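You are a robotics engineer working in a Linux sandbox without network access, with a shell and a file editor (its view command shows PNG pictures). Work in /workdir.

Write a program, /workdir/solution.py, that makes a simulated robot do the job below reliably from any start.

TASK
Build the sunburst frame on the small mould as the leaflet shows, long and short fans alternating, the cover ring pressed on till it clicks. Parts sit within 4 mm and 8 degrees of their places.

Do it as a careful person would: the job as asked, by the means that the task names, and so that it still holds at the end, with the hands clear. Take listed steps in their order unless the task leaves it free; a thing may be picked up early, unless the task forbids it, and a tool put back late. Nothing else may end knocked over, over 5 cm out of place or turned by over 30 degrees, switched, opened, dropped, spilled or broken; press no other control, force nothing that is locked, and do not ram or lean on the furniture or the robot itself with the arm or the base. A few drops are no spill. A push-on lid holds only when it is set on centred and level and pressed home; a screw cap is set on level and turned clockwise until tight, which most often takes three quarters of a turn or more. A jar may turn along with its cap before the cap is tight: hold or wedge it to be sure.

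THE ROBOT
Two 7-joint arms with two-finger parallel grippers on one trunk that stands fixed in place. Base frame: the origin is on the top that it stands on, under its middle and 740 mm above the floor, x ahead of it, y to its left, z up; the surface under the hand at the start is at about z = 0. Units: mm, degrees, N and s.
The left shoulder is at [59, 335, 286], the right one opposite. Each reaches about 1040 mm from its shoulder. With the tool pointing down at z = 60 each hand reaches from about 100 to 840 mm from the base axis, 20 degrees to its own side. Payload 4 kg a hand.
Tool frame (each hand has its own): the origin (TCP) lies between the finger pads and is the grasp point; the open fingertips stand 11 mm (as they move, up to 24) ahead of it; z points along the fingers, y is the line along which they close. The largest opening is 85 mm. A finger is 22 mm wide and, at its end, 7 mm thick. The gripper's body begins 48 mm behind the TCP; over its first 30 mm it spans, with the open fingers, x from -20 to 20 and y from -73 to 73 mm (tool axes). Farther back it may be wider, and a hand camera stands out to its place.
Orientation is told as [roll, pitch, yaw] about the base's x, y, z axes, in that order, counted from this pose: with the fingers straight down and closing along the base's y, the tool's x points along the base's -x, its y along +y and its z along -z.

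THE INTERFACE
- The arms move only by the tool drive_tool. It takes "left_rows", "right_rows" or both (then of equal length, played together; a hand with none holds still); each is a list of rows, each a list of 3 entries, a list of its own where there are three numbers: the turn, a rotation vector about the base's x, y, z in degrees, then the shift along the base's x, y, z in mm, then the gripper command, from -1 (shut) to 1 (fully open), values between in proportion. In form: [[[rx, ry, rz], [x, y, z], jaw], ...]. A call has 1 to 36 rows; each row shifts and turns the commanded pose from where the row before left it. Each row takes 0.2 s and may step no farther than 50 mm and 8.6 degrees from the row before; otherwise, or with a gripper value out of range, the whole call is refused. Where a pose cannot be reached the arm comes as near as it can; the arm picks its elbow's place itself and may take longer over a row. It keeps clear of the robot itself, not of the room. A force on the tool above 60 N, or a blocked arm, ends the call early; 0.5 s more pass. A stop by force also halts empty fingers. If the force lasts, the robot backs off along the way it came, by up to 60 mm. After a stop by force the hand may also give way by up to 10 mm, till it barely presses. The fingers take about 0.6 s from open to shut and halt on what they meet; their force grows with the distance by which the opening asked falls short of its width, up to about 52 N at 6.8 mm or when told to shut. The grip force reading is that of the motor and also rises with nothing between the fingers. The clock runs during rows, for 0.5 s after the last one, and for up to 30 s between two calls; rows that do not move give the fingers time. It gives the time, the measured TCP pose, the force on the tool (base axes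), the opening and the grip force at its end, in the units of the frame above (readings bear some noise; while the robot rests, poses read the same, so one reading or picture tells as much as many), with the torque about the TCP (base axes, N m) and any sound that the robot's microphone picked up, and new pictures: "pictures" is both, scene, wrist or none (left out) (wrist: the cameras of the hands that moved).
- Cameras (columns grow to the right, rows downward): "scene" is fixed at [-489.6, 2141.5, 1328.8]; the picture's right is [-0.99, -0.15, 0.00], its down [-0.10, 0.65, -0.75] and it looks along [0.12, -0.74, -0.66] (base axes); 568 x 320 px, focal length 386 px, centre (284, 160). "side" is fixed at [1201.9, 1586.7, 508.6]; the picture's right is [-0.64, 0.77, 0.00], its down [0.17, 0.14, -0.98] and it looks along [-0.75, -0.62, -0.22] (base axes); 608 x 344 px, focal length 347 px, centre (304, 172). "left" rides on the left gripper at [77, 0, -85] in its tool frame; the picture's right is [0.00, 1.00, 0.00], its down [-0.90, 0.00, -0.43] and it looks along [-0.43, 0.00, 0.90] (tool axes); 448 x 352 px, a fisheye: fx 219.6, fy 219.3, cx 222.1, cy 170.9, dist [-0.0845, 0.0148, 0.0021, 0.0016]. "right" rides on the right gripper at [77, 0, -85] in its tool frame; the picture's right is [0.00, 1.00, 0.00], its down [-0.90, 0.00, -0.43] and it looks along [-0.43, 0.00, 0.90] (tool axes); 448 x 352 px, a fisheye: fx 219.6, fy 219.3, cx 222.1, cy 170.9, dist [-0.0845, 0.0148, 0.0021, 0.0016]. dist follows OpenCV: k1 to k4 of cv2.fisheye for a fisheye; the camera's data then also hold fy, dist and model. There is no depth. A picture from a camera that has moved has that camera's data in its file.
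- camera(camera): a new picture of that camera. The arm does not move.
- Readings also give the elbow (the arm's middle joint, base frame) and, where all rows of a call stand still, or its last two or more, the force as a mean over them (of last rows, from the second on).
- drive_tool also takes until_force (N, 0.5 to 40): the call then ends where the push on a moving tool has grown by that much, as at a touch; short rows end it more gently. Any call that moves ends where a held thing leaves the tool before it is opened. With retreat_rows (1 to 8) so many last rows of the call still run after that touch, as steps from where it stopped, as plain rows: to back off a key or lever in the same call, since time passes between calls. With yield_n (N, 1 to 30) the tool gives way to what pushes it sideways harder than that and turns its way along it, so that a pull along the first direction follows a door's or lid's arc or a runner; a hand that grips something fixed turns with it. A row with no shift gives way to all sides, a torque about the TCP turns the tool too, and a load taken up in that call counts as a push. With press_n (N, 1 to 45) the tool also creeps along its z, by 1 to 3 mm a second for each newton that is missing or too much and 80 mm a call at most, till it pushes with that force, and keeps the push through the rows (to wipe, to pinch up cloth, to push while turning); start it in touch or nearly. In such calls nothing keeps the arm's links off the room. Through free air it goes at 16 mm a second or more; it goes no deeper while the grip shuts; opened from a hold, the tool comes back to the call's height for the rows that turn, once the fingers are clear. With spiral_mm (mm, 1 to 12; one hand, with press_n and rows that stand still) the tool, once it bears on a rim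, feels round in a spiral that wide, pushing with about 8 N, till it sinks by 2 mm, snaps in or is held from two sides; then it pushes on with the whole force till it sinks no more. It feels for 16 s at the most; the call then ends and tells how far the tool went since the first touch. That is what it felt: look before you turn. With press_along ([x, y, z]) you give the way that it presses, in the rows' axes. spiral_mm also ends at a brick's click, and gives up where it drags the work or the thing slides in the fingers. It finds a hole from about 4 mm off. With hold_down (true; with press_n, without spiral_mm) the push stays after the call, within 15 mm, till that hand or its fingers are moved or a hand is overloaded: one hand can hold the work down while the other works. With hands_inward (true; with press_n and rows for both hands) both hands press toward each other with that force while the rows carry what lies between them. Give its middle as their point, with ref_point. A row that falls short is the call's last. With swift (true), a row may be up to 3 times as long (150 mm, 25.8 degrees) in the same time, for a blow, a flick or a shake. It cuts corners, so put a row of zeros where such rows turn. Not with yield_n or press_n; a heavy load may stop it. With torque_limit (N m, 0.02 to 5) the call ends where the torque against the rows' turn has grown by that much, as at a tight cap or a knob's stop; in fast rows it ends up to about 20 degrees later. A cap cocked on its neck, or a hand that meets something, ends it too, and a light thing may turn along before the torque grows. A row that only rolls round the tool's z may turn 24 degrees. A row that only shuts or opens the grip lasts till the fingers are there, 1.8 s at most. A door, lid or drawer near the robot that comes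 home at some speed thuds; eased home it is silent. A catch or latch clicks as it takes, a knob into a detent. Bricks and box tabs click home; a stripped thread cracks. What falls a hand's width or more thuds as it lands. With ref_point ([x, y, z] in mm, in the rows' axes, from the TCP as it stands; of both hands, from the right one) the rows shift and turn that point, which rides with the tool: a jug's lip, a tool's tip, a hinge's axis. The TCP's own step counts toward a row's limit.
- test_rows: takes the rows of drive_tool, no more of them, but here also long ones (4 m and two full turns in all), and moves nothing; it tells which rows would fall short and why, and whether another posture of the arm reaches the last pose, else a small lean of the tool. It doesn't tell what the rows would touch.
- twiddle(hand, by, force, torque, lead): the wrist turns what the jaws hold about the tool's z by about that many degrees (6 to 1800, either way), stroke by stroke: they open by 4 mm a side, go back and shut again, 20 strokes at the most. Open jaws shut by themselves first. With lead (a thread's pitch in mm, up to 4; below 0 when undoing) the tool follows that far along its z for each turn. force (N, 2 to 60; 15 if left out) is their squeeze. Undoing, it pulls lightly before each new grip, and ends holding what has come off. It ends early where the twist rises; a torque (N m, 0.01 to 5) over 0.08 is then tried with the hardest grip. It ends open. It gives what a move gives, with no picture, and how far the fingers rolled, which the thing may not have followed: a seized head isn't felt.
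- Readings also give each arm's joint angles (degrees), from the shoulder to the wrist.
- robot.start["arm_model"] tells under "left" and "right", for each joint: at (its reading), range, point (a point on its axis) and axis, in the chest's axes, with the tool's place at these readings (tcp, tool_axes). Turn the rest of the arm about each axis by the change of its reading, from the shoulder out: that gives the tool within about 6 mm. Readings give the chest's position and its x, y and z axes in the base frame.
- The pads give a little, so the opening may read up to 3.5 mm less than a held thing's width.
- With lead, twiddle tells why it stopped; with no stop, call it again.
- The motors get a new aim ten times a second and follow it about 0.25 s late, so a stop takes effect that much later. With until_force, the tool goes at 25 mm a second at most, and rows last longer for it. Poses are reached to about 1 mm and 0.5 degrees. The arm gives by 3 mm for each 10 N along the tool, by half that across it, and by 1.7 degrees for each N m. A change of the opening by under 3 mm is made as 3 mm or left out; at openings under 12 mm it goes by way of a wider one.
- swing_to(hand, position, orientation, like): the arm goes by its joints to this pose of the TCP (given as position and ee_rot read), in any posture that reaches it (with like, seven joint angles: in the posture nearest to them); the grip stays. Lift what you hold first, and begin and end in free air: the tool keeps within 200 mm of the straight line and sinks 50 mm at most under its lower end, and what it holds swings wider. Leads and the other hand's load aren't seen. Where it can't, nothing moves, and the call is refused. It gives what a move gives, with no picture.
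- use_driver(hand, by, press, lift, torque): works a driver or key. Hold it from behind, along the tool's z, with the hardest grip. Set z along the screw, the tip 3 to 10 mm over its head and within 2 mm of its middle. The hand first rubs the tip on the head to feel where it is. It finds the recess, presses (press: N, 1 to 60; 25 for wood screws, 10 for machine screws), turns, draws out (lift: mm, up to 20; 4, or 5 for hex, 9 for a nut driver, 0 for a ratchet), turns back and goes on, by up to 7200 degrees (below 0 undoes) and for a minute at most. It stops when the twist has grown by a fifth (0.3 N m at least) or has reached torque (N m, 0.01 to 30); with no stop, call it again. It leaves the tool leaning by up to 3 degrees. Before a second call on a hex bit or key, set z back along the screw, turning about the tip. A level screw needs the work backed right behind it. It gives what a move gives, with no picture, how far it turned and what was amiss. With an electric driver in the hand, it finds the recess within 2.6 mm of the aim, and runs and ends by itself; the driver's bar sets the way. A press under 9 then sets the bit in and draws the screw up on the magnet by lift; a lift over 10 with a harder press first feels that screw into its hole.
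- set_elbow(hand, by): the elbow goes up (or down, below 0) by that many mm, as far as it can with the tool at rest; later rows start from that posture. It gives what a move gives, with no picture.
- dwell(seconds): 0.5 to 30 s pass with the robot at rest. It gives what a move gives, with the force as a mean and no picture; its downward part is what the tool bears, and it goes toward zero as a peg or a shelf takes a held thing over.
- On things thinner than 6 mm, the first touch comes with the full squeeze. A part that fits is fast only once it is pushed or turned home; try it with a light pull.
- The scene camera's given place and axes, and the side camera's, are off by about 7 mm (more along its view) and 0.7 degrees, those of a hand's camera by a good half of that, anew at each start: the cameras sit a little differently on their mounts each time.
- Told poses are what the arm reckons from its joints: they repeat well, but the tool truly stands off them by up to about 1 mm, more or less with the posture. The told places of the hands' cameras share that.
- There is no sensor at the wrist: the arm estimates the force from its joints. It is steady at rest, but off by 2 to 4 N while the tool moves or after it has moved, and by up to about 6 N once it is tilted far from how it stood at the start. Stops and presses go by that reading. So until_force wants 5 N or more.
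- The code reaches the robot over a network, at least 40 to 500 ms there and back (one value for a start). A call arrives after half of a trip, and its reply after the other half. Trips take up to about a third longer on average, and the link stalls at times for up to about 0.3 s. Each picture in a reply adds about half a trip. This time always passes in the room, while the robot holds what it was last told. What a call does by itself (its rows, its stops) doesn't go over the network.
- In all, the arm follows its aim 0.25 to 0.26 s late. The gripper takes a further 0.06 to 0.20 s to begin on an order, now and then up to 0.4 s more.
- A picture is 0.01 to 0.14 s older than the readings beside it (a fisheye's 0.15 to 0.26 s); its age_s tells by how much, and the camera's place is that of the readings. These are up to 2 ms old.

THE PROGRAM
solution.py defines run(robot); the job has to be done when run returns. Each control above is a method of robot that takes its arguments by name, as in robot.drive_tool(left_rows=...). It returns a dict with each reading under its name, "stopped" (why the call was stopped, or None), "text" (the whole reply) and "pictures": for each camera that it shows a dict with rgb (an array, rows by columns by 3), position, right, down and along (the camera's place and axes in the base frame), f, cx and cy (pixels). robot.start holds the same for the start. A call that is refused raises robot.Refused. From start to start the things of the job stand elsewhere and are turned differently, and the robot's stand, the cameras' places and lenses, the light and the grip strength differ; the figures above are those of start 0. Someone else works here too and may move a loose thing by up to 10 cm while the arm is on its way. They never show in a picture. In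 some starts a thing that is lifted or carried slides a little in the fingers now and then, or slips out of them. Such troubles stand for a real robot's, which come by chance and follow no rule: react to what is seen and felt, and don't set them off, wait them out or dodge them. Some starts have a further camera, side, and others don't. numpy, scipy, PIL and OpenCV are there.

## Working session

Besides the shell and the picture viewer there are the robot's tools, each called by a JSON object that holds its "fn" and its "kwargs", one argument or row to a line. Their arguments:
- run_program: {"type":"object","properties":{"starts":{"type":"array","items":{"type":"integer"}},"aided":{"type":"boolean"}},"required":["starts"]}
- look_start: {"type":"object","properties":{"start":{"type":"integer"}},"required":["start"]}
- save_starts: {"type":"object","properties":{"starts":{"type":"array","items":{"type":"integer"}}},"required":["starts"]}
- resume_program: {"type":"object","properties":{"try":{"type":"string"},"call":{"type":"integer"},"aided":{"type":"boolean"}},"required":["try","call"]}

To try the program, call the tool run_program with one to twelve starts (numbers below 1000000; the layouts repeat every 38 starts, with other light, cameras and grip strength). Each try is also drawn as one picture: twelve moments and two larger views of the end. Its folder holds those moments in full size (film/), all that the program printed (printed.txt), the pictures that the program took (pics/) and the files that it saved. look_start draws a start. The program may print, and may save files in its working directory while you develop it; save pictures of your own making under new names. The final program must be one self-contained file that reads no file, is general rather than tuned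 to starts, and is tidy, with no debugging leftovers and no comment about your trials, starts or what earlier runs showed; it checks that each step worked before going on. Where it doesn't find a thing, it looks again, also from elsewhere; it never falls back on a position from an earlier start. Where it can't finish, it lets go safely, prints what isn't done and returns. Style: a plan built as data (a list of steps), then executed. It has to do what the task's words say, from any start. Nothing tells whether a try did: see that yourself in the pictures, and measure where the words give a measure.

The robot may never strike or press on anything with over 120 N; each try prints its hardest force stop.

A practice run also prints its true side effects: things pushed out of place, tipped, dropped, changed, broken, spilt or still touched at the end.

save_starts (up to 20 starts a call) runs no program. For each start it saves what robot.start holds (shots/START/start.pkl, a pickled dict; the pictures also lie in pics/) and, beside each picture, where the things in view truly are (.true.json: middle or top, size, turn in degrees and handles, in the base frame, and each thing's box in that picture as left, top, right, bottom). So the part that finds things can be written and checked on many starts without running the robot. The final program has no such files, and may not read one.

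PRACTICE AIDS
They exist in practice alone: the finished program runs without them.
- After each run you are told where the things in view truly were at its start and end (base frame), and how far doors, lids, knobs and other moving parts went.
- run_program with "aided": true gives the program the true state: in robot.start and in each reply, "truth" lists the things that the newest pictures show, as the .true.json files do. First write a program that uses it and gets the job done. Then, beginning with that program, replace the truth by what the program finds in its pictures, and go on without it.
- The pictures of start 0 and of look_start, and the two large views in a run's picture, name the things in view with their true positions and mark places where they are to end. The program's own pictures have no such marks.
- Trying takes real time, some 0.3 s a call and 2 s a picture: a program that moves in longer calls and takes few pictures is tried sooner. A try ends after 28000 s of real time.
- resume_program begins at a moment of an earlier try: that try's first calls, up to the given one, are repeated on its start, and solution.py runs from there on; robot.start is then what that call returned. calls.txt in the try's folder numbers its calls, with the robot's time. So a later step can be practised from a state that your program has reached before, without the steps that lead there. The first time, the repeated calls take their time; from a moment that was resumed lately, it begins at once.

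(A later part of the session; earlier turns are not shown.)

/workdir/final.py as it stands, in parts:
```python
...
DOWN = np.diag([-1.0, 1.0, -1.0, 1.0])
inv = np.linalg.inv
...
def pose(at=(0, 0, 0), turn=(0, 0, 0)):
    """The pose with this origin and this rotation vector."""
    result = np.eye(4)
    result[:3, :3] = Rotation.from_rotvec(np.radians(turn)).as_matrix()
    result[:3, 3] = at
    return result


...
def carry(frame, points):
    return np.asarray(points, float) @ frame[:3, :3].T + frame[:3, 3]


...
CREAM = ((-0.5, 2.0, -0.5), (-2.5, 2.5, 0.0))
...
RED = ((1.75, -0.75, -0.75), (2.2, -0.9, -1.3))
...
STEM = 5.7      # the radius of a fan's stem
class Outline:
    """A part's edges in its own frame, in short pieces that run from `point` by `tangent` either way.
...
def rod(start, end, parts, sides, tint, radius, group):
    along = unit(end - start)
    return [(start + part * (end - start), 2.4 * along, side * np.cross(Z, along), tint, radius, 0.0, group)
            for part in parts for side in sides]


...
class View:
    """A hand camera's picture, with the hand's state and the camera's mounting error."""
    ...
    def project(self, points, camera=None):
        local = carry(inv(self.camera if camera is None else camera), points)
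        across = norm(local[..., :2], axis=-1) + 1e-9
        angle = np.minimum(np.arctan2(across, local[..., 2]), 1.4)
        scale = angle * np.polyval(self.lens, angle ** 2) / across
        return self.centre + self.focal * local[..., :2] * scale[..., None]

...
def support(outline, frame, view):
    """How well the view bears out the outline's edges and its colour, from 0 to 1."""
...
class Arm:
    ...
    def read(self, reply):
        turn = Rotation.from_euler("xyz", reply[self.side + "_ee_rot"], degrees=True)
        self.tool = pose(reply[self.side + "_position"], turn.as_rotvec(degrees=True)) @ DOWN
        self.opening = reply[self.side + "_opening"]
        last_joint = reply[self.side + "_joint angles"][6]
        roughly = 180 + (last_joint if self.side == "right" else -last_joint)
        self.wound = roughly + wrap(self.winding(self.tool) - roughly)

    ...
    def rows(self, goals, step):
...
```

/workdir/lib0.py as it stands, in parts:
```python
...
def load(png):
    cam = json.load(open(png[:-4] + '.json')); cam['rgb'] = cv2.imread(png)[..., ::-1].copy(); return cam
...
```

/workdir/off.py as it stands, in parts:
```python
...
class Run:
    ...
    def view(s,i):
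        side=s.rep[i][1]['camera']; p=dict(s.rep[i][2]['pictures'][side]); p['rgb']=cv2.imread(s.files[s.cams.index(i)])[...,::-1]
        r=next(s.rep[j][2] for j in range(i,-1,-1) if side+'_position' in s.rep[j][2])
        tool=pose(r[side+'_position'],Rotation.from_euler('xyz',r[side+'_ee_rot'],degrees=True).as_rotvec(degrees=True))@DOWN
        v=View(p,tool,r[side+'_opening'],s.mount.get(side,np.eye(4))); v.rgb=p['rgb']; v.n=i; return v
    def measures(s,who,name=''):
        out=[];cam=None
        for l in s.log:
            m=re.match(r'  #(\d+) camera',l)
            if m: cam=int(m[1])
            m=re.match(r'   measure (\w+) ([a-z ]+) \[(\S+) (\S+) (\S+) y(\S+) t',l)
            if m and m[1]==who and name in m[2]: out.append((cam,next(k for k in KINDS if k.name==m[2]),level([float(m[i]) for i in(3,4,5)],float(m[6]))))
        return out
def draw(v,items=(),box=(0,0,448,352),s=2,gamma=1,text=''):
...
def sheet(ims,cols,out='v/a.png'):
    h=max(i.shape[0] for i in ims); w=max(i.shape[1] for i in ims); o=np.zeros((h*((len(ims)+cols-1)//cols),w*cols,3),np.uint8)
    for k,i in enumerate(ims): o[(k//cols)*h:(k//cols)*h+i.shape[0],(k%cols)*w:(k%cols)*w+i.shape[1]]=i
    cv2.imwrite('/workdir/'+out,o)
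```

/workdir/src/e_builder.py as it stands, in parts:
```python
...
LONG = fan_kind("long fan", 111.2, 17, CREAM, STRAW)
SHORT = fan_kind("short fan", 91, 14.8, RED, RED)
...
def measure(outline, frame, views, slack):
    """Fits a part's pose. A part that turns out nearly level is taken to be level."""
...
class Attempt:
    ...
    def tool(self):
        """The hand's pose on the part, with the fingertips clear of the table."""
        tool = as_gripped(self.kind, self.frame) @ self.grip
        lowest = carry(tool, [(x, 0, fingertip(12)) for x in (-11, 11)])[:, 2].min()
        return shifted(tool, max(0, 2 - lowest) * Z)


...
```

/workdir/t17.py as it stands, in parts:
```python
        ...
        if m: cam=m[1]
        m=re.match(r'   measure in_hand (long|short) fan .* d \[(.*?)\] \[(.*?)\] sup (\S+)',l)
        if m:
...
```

```bash
cd /workdir && cat > t19.py <<'E'
import re,glob,numpy as np,sys
for d in sorted(glob.glob(f'runs/{int(sys.argv[1]):03d}_*')):
    L=open(d+'/log.txt').read().split('\n'); out=[]
    mo=[re.search(r'\] \[(\S+) (\S+) \S+ y',l) for l in L if l.startswith('mount')]
    mo=[np.array([float(m[1]),float(m[2])]) for m in mo]; c=mo[-1]
    f=lambda l:(lambda m:'(%.1f %.1f y%.1f)'%(float(m[1])-c[0],float(m[2])-c[1],float(m[3])))(re.search(r'\[(\S+) (\S+) \S+ y(\S+)',l))
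    tr=[(i,l) for i,l in enumerate(L) if 'measure track slotted' in l]
    ic=[i for i,l in enumerate(L) if l.startswith('put cover')]
    if not ic: continue
    pre=[l for i,l in tr if i<ic[0]]
    cov=[l for l in L if 'measure sits cover' in l]; hp=[l for l in L if 'measure sits hoop' in l]
    print(d[9:],'mould',c,'L-R',(mo[0]-c).round(1),'ring R',f(tr[0][1]),'L',f(tr[1][1]),'l8',f(tr[16][1]),'last',f(pre[-5]),f(pre[-1]),'cover',f(cov[-2]),'pressed',f(cov[-1]),'hoop',f(hp[-1])[:-8])
E
python3 t19.py 17; grep -A22 "^put cover" runs/017_start102/log.txt | cut -c1-150;  grep -A12 "^press" runs/017_start102/log.txt | cut -c1-150
```

```text
start102 mould [555.5 -19.7] L-R [-0.1  0.1] ring R (-1.0 -0.3 y-0.2) L (-0.6 -0.5 y90.0) l8 (0.7 0.9 y90.4) last (0.5 1.0 y90.9) (0.8 1.0 y91.1) cover (-0.2 1.6 y91.1) pressed (0.7 1.8 y91.1) hoop (0.7 -0.
start103 mould [554.8 -20.4] L-R [0.1 0. ] ring R (-0.4 0.4 y-0.4) L (-0.3 0.6 y89.9) l8 (0.3 -0.1 y90.1) last (-0.4 -0.8 y90.3) (-0.4 -1.0 y90.5) cover (-1.5 -0.4 y90.5) pressed (-0.6 0.0 y90.5) hoop (0.8 0.
start105 mould [554.7 -20.5] L-R [-0.8  0.5] ring R (0.1 -1.2 y-0.4) L (-0.8 -1.1 y89.9) l8 (-0.4 -1.0 y90.4) last (-0.9 -0.9 y90.4) (0.0 -2.0 y90.5) cover (-0.9 -1.5 y90.5) pressed (0.3 -0.4 y90.5) hoop (1.2 -0.
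start106 mould [505.4 -19.5] L-R [ 0.5 -0.3] ring R (-0.4 0.8 y-0.4) L (0.0 0.6 y89.7) l8 (1.7 0.0 y90.6) last (1.7 0.1 y90.0) (1.5 -0.4 y90.1) cover (0.5 -0.7 y90.1) pressed (1.3 -0.3 y90.1) hoop (2.4 0.
start78 mould [554.3 -19.2] L-R [-0.4  0.3] ring R (-0.8 -0.4 y-0.3) L (-1.1 -0.6 y90.1) l8 (-0.8 0.1 y91.4) last (-0.7 0.3 y91.6) (-0.7 0.1 y91.7) cover (-1.2 -0.3 y91.7) pressed (-0.7 -0.1 y91.7) hoop (0.6 1.
start80 mould [554.2 -19.7] L-R [ 0.7 -0.2] ring R (-0.3 0.7 y-0.3) L (0.8 1.0 y89.9) l8 (0.4 0.8 y89.4) last (0.1 1.3 y89.3) (0.2 0.8 y89.4) cover (0.5 1.4 y89.4) pressed (1.3 1.7 y89.4) hoop (0.3 0.
start81 mould [555.2 -19.8] L-R [-0.1 -0.2] ring R (-0.8 -0.2 y0.2) L (-0.9 -0.8 y90.1) l8 (0.6 -0.8 y90.4) last (0.7 -0.6 y89.3) (0.9 -0.9 y89.4) cover (0.5 0.2 y89.4) pressed (1.6 0.2 y89.4) hoop (1.5 -0.
start82 mould [554.8 -19.9] L-R [ 0.3 -0.6] ring R (0.0 0.3 y-0.1) L (0.2 -0.1 y90.1) l8 (0.9 -0.6 y89.1) last (1.3 -1.1 y88.5) (1.0 -0.4 y88.4) cover (0.6 0.0 y88.4) pressed (0.0 -0.6 y88.4) hoop (0.7 0.
start86 mould [504.4 -20.7] L-R [ 0.4 -0.2] ring R (-0.4 0.6 y-0.4) L (0.7 0.5 y89.7) l8 (-0.4 -0.1 y88.9) last (0.3 -0.2 y88.8) (-0.2 -0.6 y88.9) cover (-1.2 -0.1 y88.9) pressed (-0.3 0.2 y88.9) hoop (0.3 0.
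start87 mould [554.6 -20. ] L-R [0.  0.2] ring R (-0.4 -0.1 y0.0) L (0.0 -0.4 y90.3) l8 (-0.9 -0.2 y90.0) last (-0.5 0.1 y90.5) (-0.8 -0.3 y90.7) cover (-1.4 0.8 y90.7) pressed (-1.0 0.4 y90.7) hoop (0.8 -0.
start89 mould [555.3 -21.1] L-R [0.1 0.9] ring R (-0.8 -0.3 y-0.1) L (-0.4 0.3 y90.3) l8 (0.9 0.1 y91.2) last (1.0 -0.2 y90.9) (0.8 -0.5 y90.9) cover (0.3 0.2 y90.9) pressed (0.5 0.5 y90.9) hoop (0.3 -0.
put cover ring 0 [0.0 -47.3 34.3 y22.6 t0.1]
  #388 t779 r n13 [574.3, -62.3, 135.1] [0.0, -0.1, -157.4] Fz -0.5 op 36.3  
  #389 camera {'camera': 'right'}
   measure in_hand cover ring [557.0 -18.5 101.5 y0.0 t0.0] d [0.9 0.2 0.7] [0. 0. 0.] sup 0.84
  #390 t780 r n2 [573.4, -62.1, 131.7] [0.0, -0.1, -157.4] Fz 0.5 op 36.3  
  #391 t784 r n13 until_force=6 [574.0, -62.5, 104.5] [0.0, -0.1, -157.4] Fz 0.5 op 36.3 stopped in row 13 (right hand): the force on the tool changed
  #392 t786 r n2 [574.0, -62.5, 104.4] [0.0, -0.1, -157.4] Fz -0.3 op 48.3  
  #393 t787 r n4 [573.8, -62.6, 124.3] [0.0, -0.1, -157.4] Fz 0.8 op 48.3  
check cover ring 0
  #394 t788 r n2 [574.0, -62.4, 149.0] [0.0, -0.1, -157.4] Fz 1.1 op 48.3  
  #395 t790 r n5 [510.1, -37.9, 182.3] [0.0, -0.1, -157.4] Fz -2.2 op 60.5  
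  #396 camera {'camera': 'right'}
   measure track slotted ring [555.6 -19.6 57.0 y88.9 t0.0] d [-0.8  0.8  0. ] [ 0.   0.  -2.2] sup 0.28
   measure sits cover ring [555.3 -18.1 70.7 y91.1 t0.0] d [0.7 1.  0.2] [ 0.  0. -0.] sup 0.94
  #397 t793 r n6 [555.8, -18.4, 111.9] [0.1, -0.1, -157.4] Fz 0.7 op 85.3  
  #398 t796 r n9 until_force=6 [555.9, -18.1, 100.5] [0.0, -0.1, -157.4] Fz 1.7 op 85.3 stopped in row 9 (right hand): the force on the tool changed b
  #399 t799 r n10 press_n=15 [556.4, -17.8, 100.3] [0.0, 0.2, -157.4] Fz 14.5 op 85.7  
  #400 t802 r n10 press_n=25 [556.7, -17.9, 100.3] [0.0, 0.3, -157.3] Fz 25.3 op 85.7  
  #401 t804 r n10 press_n=35 [557.0, -17.7, 100.2] [0.1, 0.4, -157.4] Fz 34.9 op 85.7  
  #402 t807 r n10 press_n=45 [556.8, -17.7, 98.7] [0.1, 0.5, -157.4] Fz 45.5 op 85.7  {'heard': 'snap'}
  #403 t809 r n5 [555.8, -19.3, 111.6] [-0.2, -0.1, -157.4] Fz 1.0 op 85.3  
inspect
  #404 t814 r n19 [575.0, 65.0, 181.4] [0.0, -0.3, 77.5] Fz 0.3 op 85.3  
```

```bash
cd /workdir && cat > t20.py <<'E'
import re,glob,numpy as np,sys,collections
res=collections.defaultdict(list)
for d in sorted(glob.glob(f'runs/{int(sys.argv[1]):03d}_*')):
    L=open(d+'/log.txt').read().split('\n')
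    P=lambda l:np.array(re.search(r'\[(\S+), (\S+), (\S+)\]',l).groups(),float)
    for i,l in enumerate(L):
        m=re.match(r'put (hoop|slotted|cover|long|short)',l)
        if not m: continue
        tk=next(j for j in range(i,0,-1) if L[j].startswith('take')); fz=float(re.search(r'\[\S+ \S+ (\S+) y',L[tk])[1])
        f0=max(j for j in range(tk,i) if 'until_force' in L[j]); take=P(L[f0+1])[2]
        j=next((j for j in range(i,i+9) if 'until_force' in L[j]),None)
        if j is None: continue
        res[m[1]].append((P(L[j])[2]-take,P(L[j])[2]-(P(L[j-1])[2]-28),'stopped' in L[j],fz,take,P(L[j+1])[2]-take,float(re.search(r'Fz (\S+)',L[j])[1])))
for k,v in res.items():
    a=np.array(v); print(k,len(a),'stopped',a[:,2].sum())
    for s in (0,1):
        b=a[a[:,2]==s]
        if len(b): print('  stop',s,*[n+str(np.percentile(b[:,c],[0,10,50,90,100]).round(1)) for n,c in (('end-take',0),('end-goal',1),('seen z',3),('take z',4),('Fz',6))])
E
python3 t20.py 17
```

```text
hoop 15 stopped 13.0
  stop 0 end-take[45.8 45.9 46.2 46.6 46.7] end-goal[-3.4 -3.1 -1.9 -0.8 -0.5] seen z[ 9.5  9.6  9.9 10.2 10.3] take z[34.7 34.8 35.  35.2 35.2] Fz[2.8 2.9 3.5 4.1 4.2]
  stop 1 end-take[44.9 45.1 46.4 46.7 46.8] end-goal[-0.2  0.2  3.3  4.5  5.1] seen z[ 9.2  9.4  9.8 10.  10.5] take z[34.5 34.7 35.  35.6 35.7] Fz[-1.4 -0.5  1.3  2.5  3.2]
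slotted 12 stopped 12.0
  stop 1 end-take[47.7 47.8 48.  48.2 48.2] end-goal[-0.3  0.   0.5  1.2  1.8] seen z[ 8.7  8.8  9.   9.8 10. ] take z[38.5 38.6 39.2 40.1 40.5] Fz[-0.5 -0.5  0.3  1.4  2.1]
long 97 stopped 56.0
  stop 0 end-take[45.3 45.6 46.  46.2 46.4] end-goal[-3.  -2.3 -1.7 -0.9 -0.3] seen z[19.5 19.7 20.2 20.6 21.2] take z[35.9 36.  36.6 37.5 38.2] Fz[0.6 2.6 4.  5.4 6.7]
  stop 1 end-take[45.4 45.8 46.  46.2 59. ] end-goal[-2.7 -1.9 -1.  -0.4 11.3] seen z[20.  20.2 20.7 21.5 21.7] take z[35.9 36.4 37.2 38.  38.3] Fz[-0.9  0.1  1.5  2.8  3.5]
short 89 stopped 49.0
  stop 0 end-take[45.5 45.7 46.  46.1 47. ] end-goal[-2.6 -1.9 -1.1 -0.3  0.5] seen z[19.  20.3 20.8 21.2 22. ] take z[35.2 36.4 37.  37.9 38.4] Fz[2.3 3.2 4.4 5.9 6.5]
  stop 1 end-take[45.3 45.7 46.  46.5 51.8] end-goal[-2.4 -1.6 -0.9 -0.2  5.4] seen z[15.8 20.3 20.9 21.3 21.5] take z[34.7 36.6 37.3 37.7 38.7] Fz[-1.6 -0.4  1.4  3.   4.5]
cover 11 stopped 11.0
  stop 1 end-take[60.9 60.9 61.3 61.4 61.4] end-goal[0.  0.2 0.8 1.3 1.7] seen z[8.9 8.9 9.2 9.8 9.8] take z[42.7 42.8 43.5 44.2 44.7] Fz[-0.1  0.1  0.6  2.7  3.2]
```

```bash
cd /workdir && cat > t21.py <<'E'
exec(open('off.py').read())
def stem_outline(tint):
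    edges = rod(0 * X, 54 * X, np.linspace(0.08, 0.42, 6), (-1, 1), tint, STEM, 0)
    for y in (-3, -1.5, 0, 1.5, 3):
        rim = np.sqrt(STEM ** 2 - y ** 2)
        edges.append(((0, y, rim), 1.2 * Y, -X, tint, 0.0, 2 * rim, 1))
    return Outline(edges, (12, 0, 0), 360.0, [(x, 0, STEM / 2) for x in range(4, 24, 4)], tint is RED)
O={LONG:stem_outline(CREAM),SHORT:stem_outline(RED)}
import collections; rows=[]
for d in sorted(glob.glob('runs/017_*')):
    st=d.split('start')[1]; r=Run(17,st); held=None; cam=None
    for l in r.log:
        m=re.match(r'put (long|short) fan \d+ \[(\S+) (\S+) (\S+) y(\S+)',l)
        if m: held=pose([float(m[i]) for i in (2,3,4)])@DOWN@pose(turn=(0,0,0)); k=LONG if m[1]=='long' else SHORT
        m=re.match(r'  #(\d+) camera',l)
        if m: cam=int(m[1])
        if re.match(r'   measure in_hand (long|short)',l):
            v=r.view(cam); e=v.tool@held; o=O[k]
            fs=[measure(o,e@pose(x*X),[v],(3,.3,.3,0,0,.1)) for x in (0,-5,5)]
            rows.append((st,cam,k.name[0],[round(support(o,f,v),2) for f in fs],[round((inv(e)@f)[0,3],1) for f in fs]))
a=np.array([r[3]+r[4] for r in rows]); print(np.percentile(a,[0,2,10,50,90,98,100],axis=0).round(2))
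for r in rows:
    if r[3][0]<.7 or abs(r[4][0])>1.8 or max(r[3])>r[3][0]+.05: print(*[str(x).replace('np.float64','') for x in r])
E
python3 t21.py
```

```text
[[ 0.25  0.17  0.24 -1.7  -8.    2.6 ]
 [ 0.48  0.31  0.34 -1.33 -7.8   2.87]
 [ 0.76  0.36  0.51 -0.8  -7.4   3.7 ]
 [ 0.89  0.73  0.8   0.5  -5.    5.2 ]
 [ 0.89  0.89  0.88  1.3  -3.77  7.2 ]
 [ 0.89  0.89  0.89  1.73 -2.47  8.1 ]
 [ 0.89  0.89  0.89  2.7  -1.9   8.7 ]]
102 82 l [(0.65), (0.53), (0.6)] [(0.2), (-2.5), (4.0)]
102 239 s [(0.72), (0.73), (0.88)] [(0.6), (-6.3), (5.2)]
103 320 s [(0.81), (0.86), (0.88)] [(-0.4), (-7.7), (6.3)]
105 218 s [(0.74), (0.71), (0.85)] [(1.0), (-4.6), (6.0)]
105 252 s [(0.78), (0.78), (0.85)] [(0.1), (-7.6), (3.1)]
105 269 s [(0.81), (0.89), (0.89)] [(-0.2), (-7.5), (3.7)]
105 286 s [(0.46), (0.35), (0.46)] [(0.0), (-4.7), (6.9)]
106 228 l [(0.76), (0.89), (0.27)] [(1.0), (-3.0), (5.0)]
109 149 l [(0.27), (0.17), (0.24)] [(1.3), (-5.0), (6.2)]
109 166 l [(0.89), (0.61), (0.88)] [(2.3), (-4.6), (6.1)]
109 202 l [(0.44), (0.5), (0.41)] [(-1.2), (-5.6), (2.6)]
78 184 l [(0.25), (0.25), (0.25)] [(-0.7), (-5.3), (6.9)]
78 218 s [(0.49), (0.53), (0.73)] [(1.3), (-3.7), (3.3)]
81 269 s [(0.82), (0.78), (0.88)] [(-0.6), (-6.3), (6.3)]
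81 337 s [(0.65), (0.86), (0.52)] [(-0.1), (-6.0), (5.9)]
82 228 s [(0.81), (0.89), (0.81)] [(-0.6), (-7.6), (6.3)]
82 279 s [(0.78), (0.82), (0.89)] [(-0.3), (-7.3), (4.2)]
86 245 s [(0.81), (0.82), (0.89)] [(1.2), (-6.4), (5.9)]
86 347 s [(0.78), (0.86), (0.74)] [(-0.8), (-6.4), (5.4)]
87 126 l [(0.89), (0.36), (0.51)] [(1.9), (-5.0), (6.3)]
87 229 s [(0.89), (0.74), (0.83)] [(2.7), (-7.1), (5.0)]
87 297 s [(0.73), (0.7), (0.82)] [(0.7), (-7.6), (7.4)]
89 262 s [(0.82), (0.74), (0.89)] [(0.1), (-7.5), (3.0)]
89 296 s [(0.68), (0.61), (0.6)] [(0.2), (-7.3), (6.8)]
```

```bash
cd /workdir && cat > t22.py <<'E'
import re,glob,numpy as np,sys,collections
res=collections.defaultdict(collections.Counter)
for d in sorted(sum([glob.glob(f'runs/{int(n):03d}_*') for n in sys.argv[1:]],[])):
    L=open(d+'/log.txt').read().split('\n')
    O=lambda l:float(re.search(r' op (\S+)',l)[1])
    for i,l in enumerate(L):
        m=re.match(r'put (hoop|slotted|cover|long|short)',l)
        if not m: continue
        tk=next(j for j in range(i,0,-1) if L[j].startswith('take'))
        f0=max(j for j in range(tk,i) if 'until_force' in L[j]); a,b,c=O(L[f0+1]),O(L[f0+2]),O(L[i+1])
        res[m[1]][(a,c)]+=1
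        if a-c>.15 and m[1] in('long','short'): print(d[5:],l[:18],a,b,c,L[i+1][:7])
for k,v in res.items(): print(k,sorted(v.items()))
E
python3 t22.py 17
```

```text
017_start102 put long fan 0 [37 12.0 12.0 11.5   #81 t
017_start102 put long fan 6 [36 12.0 12.0 11.5   #132 
017_start102 put long fan 10 [3 12.0 12.0 11.5   #170 
017_start102 put long fan 12 [3 12.0 12.0 11.5   #187 
017_start102 put short fan 5 [3 12.0 12.0 11.5   #255 
017_start102 put short fan 13 [ 12.0 11.5 11.5   #323 
017_start103 put long fan 2 [37 12.0 11.5 11.5   #98 t
017_start103 put long fan 4 [36 12.0 11.5 11.5   #115 
017_start103 put long fan 8 [36 12.0 11.5 11.5   #149 
017_start103 put long fan 10 [3 12.0 12.0 11.5   #166 
017_start103 put long fan 12 [3 12.0 12.0 11.5   #183 
017_start103 put short fan 1 [3 12.0 12.0 11.5   #217 
017_start103 put short fan 7 [3 12.0 11.5 11.5   #268 
017_start103 put short fan 11 [ 12.0 12.0 11.5   #302 
017_start105 put long fan 0 [37 12.2 12.2 11.8   #81 t
017_start105 put long fan 2 [37 12.2 11.8 11.8   #98 t
017_start105 put long fan 4 [36 12.2 12.2 11.8   #115 
017_start105 put long fan 6 [37 12.2 12.2 11.8   #132 
017_start105 put long fan 8 [36 12.2 11.8 11.8   #149 
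017_start105 put long fan 10 [3 12.2 12.2 11.8   #166 
017_start105 put long fan 12 [3 12.2 11.8 11.8   #183 
017_start105 put long fan 14 [3 12.2 12.2 11.8   #200 
017_start105 put short fan 1 [3 12.2 12.2 11.8   #217 
017_start105 put short fan 3 [3 12.2 12.2 11.8   #234 
017_start105 put short fan 5 [3 12.2 12.2 11.8   #251 
017_start105 put short fan 7 [3 12.2 12.2 11.8   #268 
017_start105 put short fan 13 [ 12.2 12.2 11.8   #319 
017_start106 put long fan 2 [36 12.0 12.0 0.0   #125 
017_start106 put long fan 4 [37 12.0 12.0 11.6   #176 
017_start106 put long fan 6 [36 12.0 12.0 11.6   #193 
017_start106 put long fan 14 [3 12.0 12.0 11.6   #261 
017_start106 put short fan 3 [3 12.0 11.6 11.6   #295 
017_start106 put short fan 5 [3 12.0 12.0 11.6   #312 
017_start106 put short fan 9 [3 12.0 12.0 11.6   #346 
017_start106 put short fan 11 [ 12.0 11.6 11.6   #363 
017_start106 put long fan 2 [36 12.0 12.0 11.6   #414 
017_start106 put short fan 15 [ 12.0 11.6 11.6   #482 
017_start109 put long fan 2 [36 11.9 11.6 11.6   #131 
017_start109 put long fan 4 [36 11.9 11.9 11.6   #148 
017_start109 put long fan 6 [37 11.9 11.6 11.6   #165 
017_start109 put long fan 8 [37 11.9 11.9 11.6   #184 
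017_start109 put long fan 10 [3 11.9 11.9 11.6   #201 
017_start78 put long fan 0 [36 11.9 11.9 11.6   #81 t
017_start78 put long fan 4 [36 11.9 11.9 11.6   #115 
017_start78 put long fan 6 [36 11.9 11.6 11.6   #132 
017_start78 put long fan 8 [36 11.9 11.9 11.6   #149 
017_start78 put short fan 1 [3 11.9 11.9 11.6   #217 
017_start78 put short fan 3 [3 11.9 11.6 11.6   #234 
017_start78 put short fan 7 [3 11.9 11.6 11.6   #268 
017_start78 put short fan 11 [ 11.9 11.9 11.6   #302 
017_start78 put short fan 13 [ 11.9 11.9 11.6   #319 
017_start80 put long fan 4 [36 12.0 12.0 11.7   #142 
017_start80 put long fan 6 [36 12.0 11.7 11.7   #159 
017_start80 put long fan 8 [37 12.0 12.0 11.7   #176 
017_start80 put long fan 10 [3 12.0 12.0 11.7   #193 
017_start80 put short fan 5 [3 12.0 12.0 11.7   #278 
017_start80 put short fan 9 [3 12.0 12.0 11.7   #312 
017_start80 put short fan 11 [ 12.0 12.0 11.7   #329 
017_start80 put short fan 15 [ 12.0 11.7 11.7   #386 
017_start81 put long fan 0 [36 11.9 11.9 11.5   #81 t
017_start81 put long fan 2 [37 11.9 11.5 11.5   #98 t
017_start81 put long fan 4 [37 11.9 11.9 11.5   #115 
017_start81 put long fan 8 [36 11.9 11.9 11.5   #149 
017_start81 put long fan 10 [3 11.9 11.9 11.5   #166 
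017_start81 put short fan 3 [3 11.9 11.5 11.5   #234 
017_start81 put short fan 9 [3 11.9 11.9 11.5   #285 
017_start81 put short fan 13 [ 11.9 11.9 11.5   #319 
017_start81 put short fan 15 [ 11.9 11.9 11.5   #336 
017_start82 put long fan 2 [36 12.0 11.5 11.5   #108 
017_start82 put long fan 6 [38 12.0 12.0 11.5   #142 
017_start82 put long fan 10 [3 12.0 11.5 11.5   #176 
017_start82 put long fan 14 [3 12.0 11.5 11.5   #210 
017_start82 put short fan 1 [3 12.0 12.0 11.5   #227 
017_start82 put short fan 3 [3 12.0 12.0 11.5   #244 
017_start82 put short fan 5 [3 12.0 11.5 11.5   #261 
017_start82 put short fan 7 [3 12.0 11.5 11.5   #278 
017_start82 put short fan 9 [3 12.0 12.0 11.5   #295 
017_start82 put short fan 11 [ 12.0 12.0 11.5   #312 
017_start86 put long fan 0 [37 12.1 12.1 11.5   #108 
017_start86 put long fan 2 [37 12.1 12.1 11.5   #125 
017_start86 put long fan 4 [37 12.1 11.5 11.5   #142 
017_start86 put long fan 6 [36 12.1 11.5 11.5   #159 
017_start86 put long fan 8 [36 12.1 11.5 11.5   #176 
017_start86 put long fan 10 [3 12.1 11.5 11.5   #193 
017_start86 put long fan 12 [3 12.1 12.1 11.5   #210 
017_start86 put long fan 14 [3 12.1 11.5 11.5   #227 
017_start86 put short fan 1 [3 12.1 12.1 11.5   #244 
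017_start86 put short fan 3 [3 12.1 11.5 11.5   #261 
017_start87 put long fan 0 [37 12.0 12.0 11.5   #91 t
017_start87 put long fan 2 [37 12.0 11.5 11.5   #108 
017_start87 put long fan 4 [37 12.0 11.5 11.5   #125 
017_start87 put long fan 6 [37 12.0 12.0 11.5   #142 
017_start87 put long fan 8 [36 12.0 12.0 11.5   #159 
017_start87 put long fan 14 [3 12.0 12.0 11.5   #210 
017_start87 put short fan 7 [3 12.0 12.0 11.5   #279 
017_start87 put short fan 9 [3 12.0 12.0 11.5   #296 
017_start87 put short fan 11 [ 12.0 11.5 11.5   #313 
017_start87 put short fan 13 [ 12.0 12.0 11.5   #330 
017_start89 put long fan 4 [37 12.0 12.0 11.5   #125 
017_start89 put long fan 8 [36 12.0 12.0 11.5   #159 
017_start89 put long fan 10 [3 12.0 12.0 11.5   #176 
017_start89 put long fan 12 [3 12.0 12.0 11.5   #193 
017_start89 put short fan 1 [3 12.0 12.0 11.5   #227 
017_start89 put short fan 5 [3 12.0 12.0 11.5   #261 
017_start89 put short fan 7 [3 12.0 12.0 11.5   #278 
017_start89 put short fan 15 [ 12.0 12.0 11.5   #365 
hoop [((11.9, 11.9), 2), ((12.0, 12.0), 9), ((12.1, 12.1), 2), ((12.2, 12.2), 1), ((13.2, 0.0), 1), ((13.2, 13.2), 1)]
slotted [((28.3, 28.3), 5), ((28.4, 28.4), 4), ((28.5, 28.5), 3)]
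long [((11.5, 11.5), 17), ((11.6, 11.6), 8), ((11.7, 11.7), 4), ((11.9, 11.5), 5), ((11.9, 11.6), 9), ((11.9, 11.9), 2), ((12.0, 0.0), 1), ((12.0, 11.5), 23), ((12.0, 11.6), 4), ((12.0, 11.7), 4), ((12.0, 12.0), 5), ((12.1, 11.5), 8), ((12.2, 11.8), 8)]
short [((11.5, 11.5), 29), ((11.6, 11.6), 6), ((11.7, 11.7), 4), ((11.8, 11.8), 3), ((11.9, 11.5), 4), ((11.9, 11.6), 5), ((11.9, 11.9), 1), ((12.0, 11.5), 19), ((12.0, 11.6), 5), ((12.0, 11.7), 4), ((12.0, 12.0), 2), ((12.1, 11.5), 2), ((12.2, 11.8), 5)]
cover [((36.3, 36.3), 3), ((36.4, 36.4), 4), ((36.5, 36.5), 2), ((36.7, 36.7), 1), ((36.8, 36.5), 1)]
```

```bash
cd /workdir && cat > t21.py <<'E'
exec(open('off.py').read())
import pickle
items=[]
for d in sorted(glob.glob('runs/017_*')):
    st=d.split('start')[1]; r=Run(17,st); held=None; cam=None; full=set()
    for l in r.log:
        m=re.match(r'put (long|short) fan (\d+) \[(\S+) (\S+) (\S+) y(\S+)',l)
        if m: held=pose([float(m[i]) for i in (3,4,5)])@DOWN; k=m[1]; slot=int(m[2]); full.add(slot)
        m=re.match(r'  #(\d+) camera',l)
        if m: cam=int(m[1])
        if re.match(r'   measure in_hand (long|short)',l):
            v=r.view(cam); e=v.tool@held
            free=[s for s in (1,-1) if (slot+s)%16 not in full]
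            items.append((st,cam,k,v.__dict__,e,free))
pickle.dump(items,open('held17.pkl','wb'))
E
python3 t21.py; cat > t23.py <<'E'
exec(open('off.py').read())
items=pickle.load(open('held17.pkl','rb'))
def V(d): v=View.__new__(View); v.__dict__=d; return v
def feat(v,e):
    pts=np.array([[(x,y,np.sqrt(STEM**2-y*y)) for y in (-2.5,-1.2,0,1.2,2.5)] for x in np.arange(1.5,17,.45)])
    g=v.project(carry(e,pts)); c=np.stack([map_coordinates(v.colours[...,i],[g[...,1],g[...,0]],order=1) for i in range(3)],-1).mean(1)
    m=np.median(c,0); lum=c.sum(1); hp=abs(lum[2:-2]-(lum[:-4]+lum[4:])/2)/lum[2:-2]
    return m[0]/m[1],m[2]/m[1],m[1],np.median(hp)
R={}
for st,cam,k,d,e,free in items:
    v=V(d); f=feat(v,e)
    if (st,cam)==('109',202): print('pivoted',np.round(f,3)); continue
    R.setdefault(k,[]).append(f)
    for s in free:
        c=e@pose(-45.3*X); R.setdefault('none',[]).append(feat(v,c@pose(turn=s*18*Z)@pose(45.3*X)))
for k,a in R.items(): print(k,len(a));print(np.percentile(a,[0,2,10,50,90,98,100],axis=0).T.round(3))
E
python3 t23.py
```

```text
pivoted [1.3330e+00 7.2300e-01 6.3702e+01 9.0000e-03]
long 97
[[1.01200e+00 1.02300e+00 1.05300e+00 1.11300e+00 1.16500e+00 1.17900e+00
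  1.19000e+00]
 [6.53000e-01 6.89000e-01 7.03000e-01 7.56000e-01 8.39000e-01 8.66000e-01
  8.78000e-01]
 [4.43940e+01 4.51230e+01 5.34470e+01 6.86400e+01 1.76036e+02 1.91957e+02
  1.95757e+02]
 [2.60000e-02 2.70000e-02 4.10000e-02 7.60000e-02 1.31000e-01 1.73000e-01
  1.98000e-01]]
none 192
[[1.1220e+00 1.1420e+00 1.1930e+00 1.2660e+00 1.3640e+00 1.4390e+00
  1.5090e+00]
 [5.8700e-01 6.1100e-01 6.5600e-01 7.5000e-01 8.3000e-01 8.7600e-01
  9.2600e-01]
 [9.5430e+00 1.0840e+01 1.5780e+01 2.9025e+01 5.6187e+01 7.0177e+01
  9.2425e+01]
 [2.0000e-03 5.0000e-03 8.0000e-03 1.3000e-02 2.5000e-02 3.5000e-02
  4.1000e-02]]
short 90
[[1.3430e+00 1.3770e+00 1.4240e+00 1.6100e+00 1.7570e+00 1.8250e+00
  1.8460e+00]
 [4.0900e-01 4.4000e-01 4.7700e-01 5.5700e-01 7.1200e-01 7.4300e-01
  7.6300e-01]
 [1.3659e+01 1.5860e+01 1.8251e+01 2.5614e+01 7.1155e+01 8.1521e+01
  8.4028e+01]
 [1.3000e-02 3.3000e-02 5.8000e-02 1.0700e-01 1.6000e-01 2.1700e-01
  2.3000e-01]]
```

```bash
cd /workdir && cat > t23.py <<'E'
exec(open('off.py').read())
np.set_printoptions(suppress=True,linewidth=150)
items=pickle.load(open('held17.pkl','rb'))
def V(d): v=View.__new__(View); v.__dict__=d; return v
xs=np.arange(2,20,.3); P=np.arange(1.6,3.6,.1)
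def feat(v,e):
    pts=np.array([[(x,y,np.sqrt(STEM**2-y*y)) for y in (-2.5,-1.2,0,1.2,2.5)] for x in xs])
    g=v.project(carry(e,pts)); lum=np.log(map_coordinates(v.colours.sum(2),[g[...,1],g[...,0]],order=1).mean(1))
    d=np.clip(np.gradient(lum,xs),-.3,.3); d-=d.mean()
    return np.array([abs((d*np.exp(2j*np.pi*xs/p)).mean()) for p in P])
R={}
for st,cam,k,d,e,free in items:
    v=V(d); f=feat(v,e)
    if (st,cam)==('109',202): print('pivoted',np.round(f,3)); continue
    R.setdefault(k,[]).append(f)
    if f.max()<.05: print(st,cam,k,f.max().round(3))
    for s in free:
        c=e@pose(-45.3*X); R.setdefault('none',[]).append(feat(v,c@pose(turn=s*18*Z)@pose(45.3*X)))
print(P)
for k,a in R.items():
    a=np.array(a); print(k,np.median(a,0).round(2)); print('  peak',np.percentile(P[a.argmax(1)],[0,2,50,98,100]).round(2)); i=np.argmin(abs(P-2.3)) if k=='none' else np.median(a,0).argmax()
    print('  amp',np.percentile(a[:,i-1:i+2].max(1),[0,2,10,50,90,98,100]).round(3))
E
python3 t23.py
```

```text
105 82 long 0.028
105 99 long 0.036
106 313 short 0.037
106 330 short 0.048
106 483 short 0.023
109 115 long 0.04
109 166 long 0.035
pivoted [0.001 0.001 0.001 0.001 0.002 0.003 0.003 0.004 0.005 0.006 0.005 0.003 0.003 0.003 0.003 0.005 0.007 0.01  0.012 0.014]
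78 150 long 0.036
80 109 long 0.045
80 126 long 0.036
80 262 short 0.034
81 82 long 0.033
81 133 long 0.046
81 201 long 0.05
81 286 short 0.033
86 177 long 0.045
87 109 long 0.048
89 92 long 0.025
89 109 long 0.04
89 211 long 0.045
89 366 short 0.048
[1.6 1.7 1.8 1.9 2.  2.1 2.2 2.3 2.4 2.5 2.6 2.7 2.8 2.9 3.  3.1 3.2 3.3 3.4 3.5]
long [0.01 0.01 0.01 0.01 0.01 0.02 0.02 0.02 0.05 0.07 0.08 0.07 0.05 0.04 0.02 0.02 0.03 0.03 0.02 0.02]
  peak [2.5 2.5 2.6 3.5 3.5]
  amp [0.016 0.02  0.036 0.081 0.124 0.151 0.166]
none [0.   0.   0.   0.   0.   0.   0.   0.01 0.01 0.01 0.01 0.01 0.01 0.01 0.01 0.01 0.01 0.01 0.01 0.01]
  peak [1.9  2.18 3.2  3.5  3.5 ]
  amp [0.001 0.002 0.004 0.007 0.013 0.018 0.022]
short [0.01 0.01 0.01 0.01 0.01 0.02 0.02 0.03 0.07 0.09 0.1  0.09 0.06 0.03 0.02 0.03 0.03 0.03 0.03 0.02]
  peak [2.3  2.4  2.6  3.22 3.5 ]
  amp [0.023 0.032 0.052 0.105 0.147 0.165 0.167]
```

```bash
cd /workdir && cat > t16.py <<'E'
exec(open('off.py').read())
r=Run(17,109)
sheet([draw(r.view(i),[],box=(190,150,270,290),s=6,gamma=.7) for i in (166,202)],2)
for i in (199,200,201,203,204,205): print(i,r.rep[i][2]['text'][:420].replace('\n',' | '))
E
python3 t16.py
```

```text
199 time: 407.6 | left_position: [627.0, 147.8, 36.5] | left_ee_rot: [-0.2, 0.1, 90.5] | left_ft_force: [0.3, -0.8, 2.0] | left_mean force: [0.28, -0.77, 1.8] | left_ft_torque: [0.41, 0.34, -0.06] | left_opening: 11.9 | left_grasp_force: 44.6 | left_joint angles: [10.1, 55.5, -15.3, 71.7, 15.3, 54.6, 61.7] | left_elbow: [401.0, 275.0, 525.9] | right_position: [392.0, -555.5, 360.0] | right_ee_rot: [-0.1, -0.1, -179.8] | right_ft_force: [1.6, -0
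200 time: 409.3 | left_position: [626.6, 147.8, 48.3] | left_ee_rot: [-0.2, 0.1, 90.5] | left_ft_force: [0.5, -1.0, -0.3] | left_ft_torque: [0.43, 0.23, -0.22] | left_opening: 11.9 | left_grasp_force: 45.1 | left_joint angles: [10.0, 54.5, -15.5, 71.4, 15.1, 55.9, 61.8] | left_elbow: [397.0, 276.0, 531.9] | right_position: [392.0, -555.6, 360.0] | right_ee_rot: [-0.1, -0.1, -179.8] | right_ft_force: [1.5, -0.3, 2.0] | right_ft_torque: [0.05, 0.
201 time: 414.5 | left_position: [513.6, -127.8, 114.3] | left_ee_rot: [0.0, 0.1, -44.5] | left_ft_force: [1.0, -1.1, 2.3] | left_ft_torque: [0.28, 0.29, 0.04] | left_opening: 11.6 | left_grasp_force: 44.5 | left_joint angles: [30.2, 62.0, -43.4, 51.9, 38.3, 77.7, 160.7] | left_elbow: [383.1, 150.0, 488.1] | right_position: [391.9, -555.7, 360.0] | right_ee_rot: [-0.1, -0.1, -179.8] | right_ft_force: [1.6, -0.1, 2.2] | right_ft_torque: [0.01, 0
203 time: 416.3 | left_position: [513.5, -127.4, 112.8] | left_ee_rot: [0.0, 0.0, -44.5] | left_ft_force: [1.5, -1.7, 3.3] | left_ft_torque: [0.23, 0.18, -0.01] | left_opening: 11.6 | left_grasp_force: 45.3 | left_joint angles: [30.0, 61.9, -43.4, 52.4, 38.4, 77.2, 160.5] | left_elbow: [383.0, 151.1, 488.2] | right_position: [392.0, -555.6, 360.0] | right_ee_rot: [-0.1, -0.1, -179.8] | right_ft_force: [1.5, -0.3, 2.1] | right_ft_torque: [0.04, 
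204 time: 419.7 | left_position: [513.0, -128.0, 81.8] | left_ee_rot: [0.0, -0.1, -44.5] | left_ft_force: [-0.3, -0.3, 3.1] | left_ft_torque: [0.34, 0.18, 0.06] | left_opening: 11.6 | left_grasp_force: 44.5 | left_joint angles: [29.9, 63.7, -42.6, 54.6, 39.3, 73.6, 159.5] | left_elbow: [389.2, 149.0, 476.0] | right_position: [392.0, -555.6, 360.0] | right_ee_rot: [-0.1, -0.1, -179.8] | right_ft_force: [1.6, -0.2, 2.1] | right_ft_torque: [0.03, 
205 time: 421.4 | left_position: [512.8, -128.0, 80.6] | left_ee_rot: [0.0, 0.4, -44.5] | left_ft_force: [0.6, -1.8, -0.3] | left_mean force: [0.39, -1.49, 0.57] | left_ft_torque: [0.47, 0.22, 0.02] | left_opening: 19.1 | left_grasp_force: 0.0 | left_joint angles: [30.2, 64.2, -42.5, 53.7, 39.1, 74.4, 159.9] | left_elbow: [389.1, 147.1, 473.2] | right_position: [392.0, -555.5, 360.0] | right_ee_rot: [-0.1, -0.1, -179.8] | right_ft_force: [1.6, 
```

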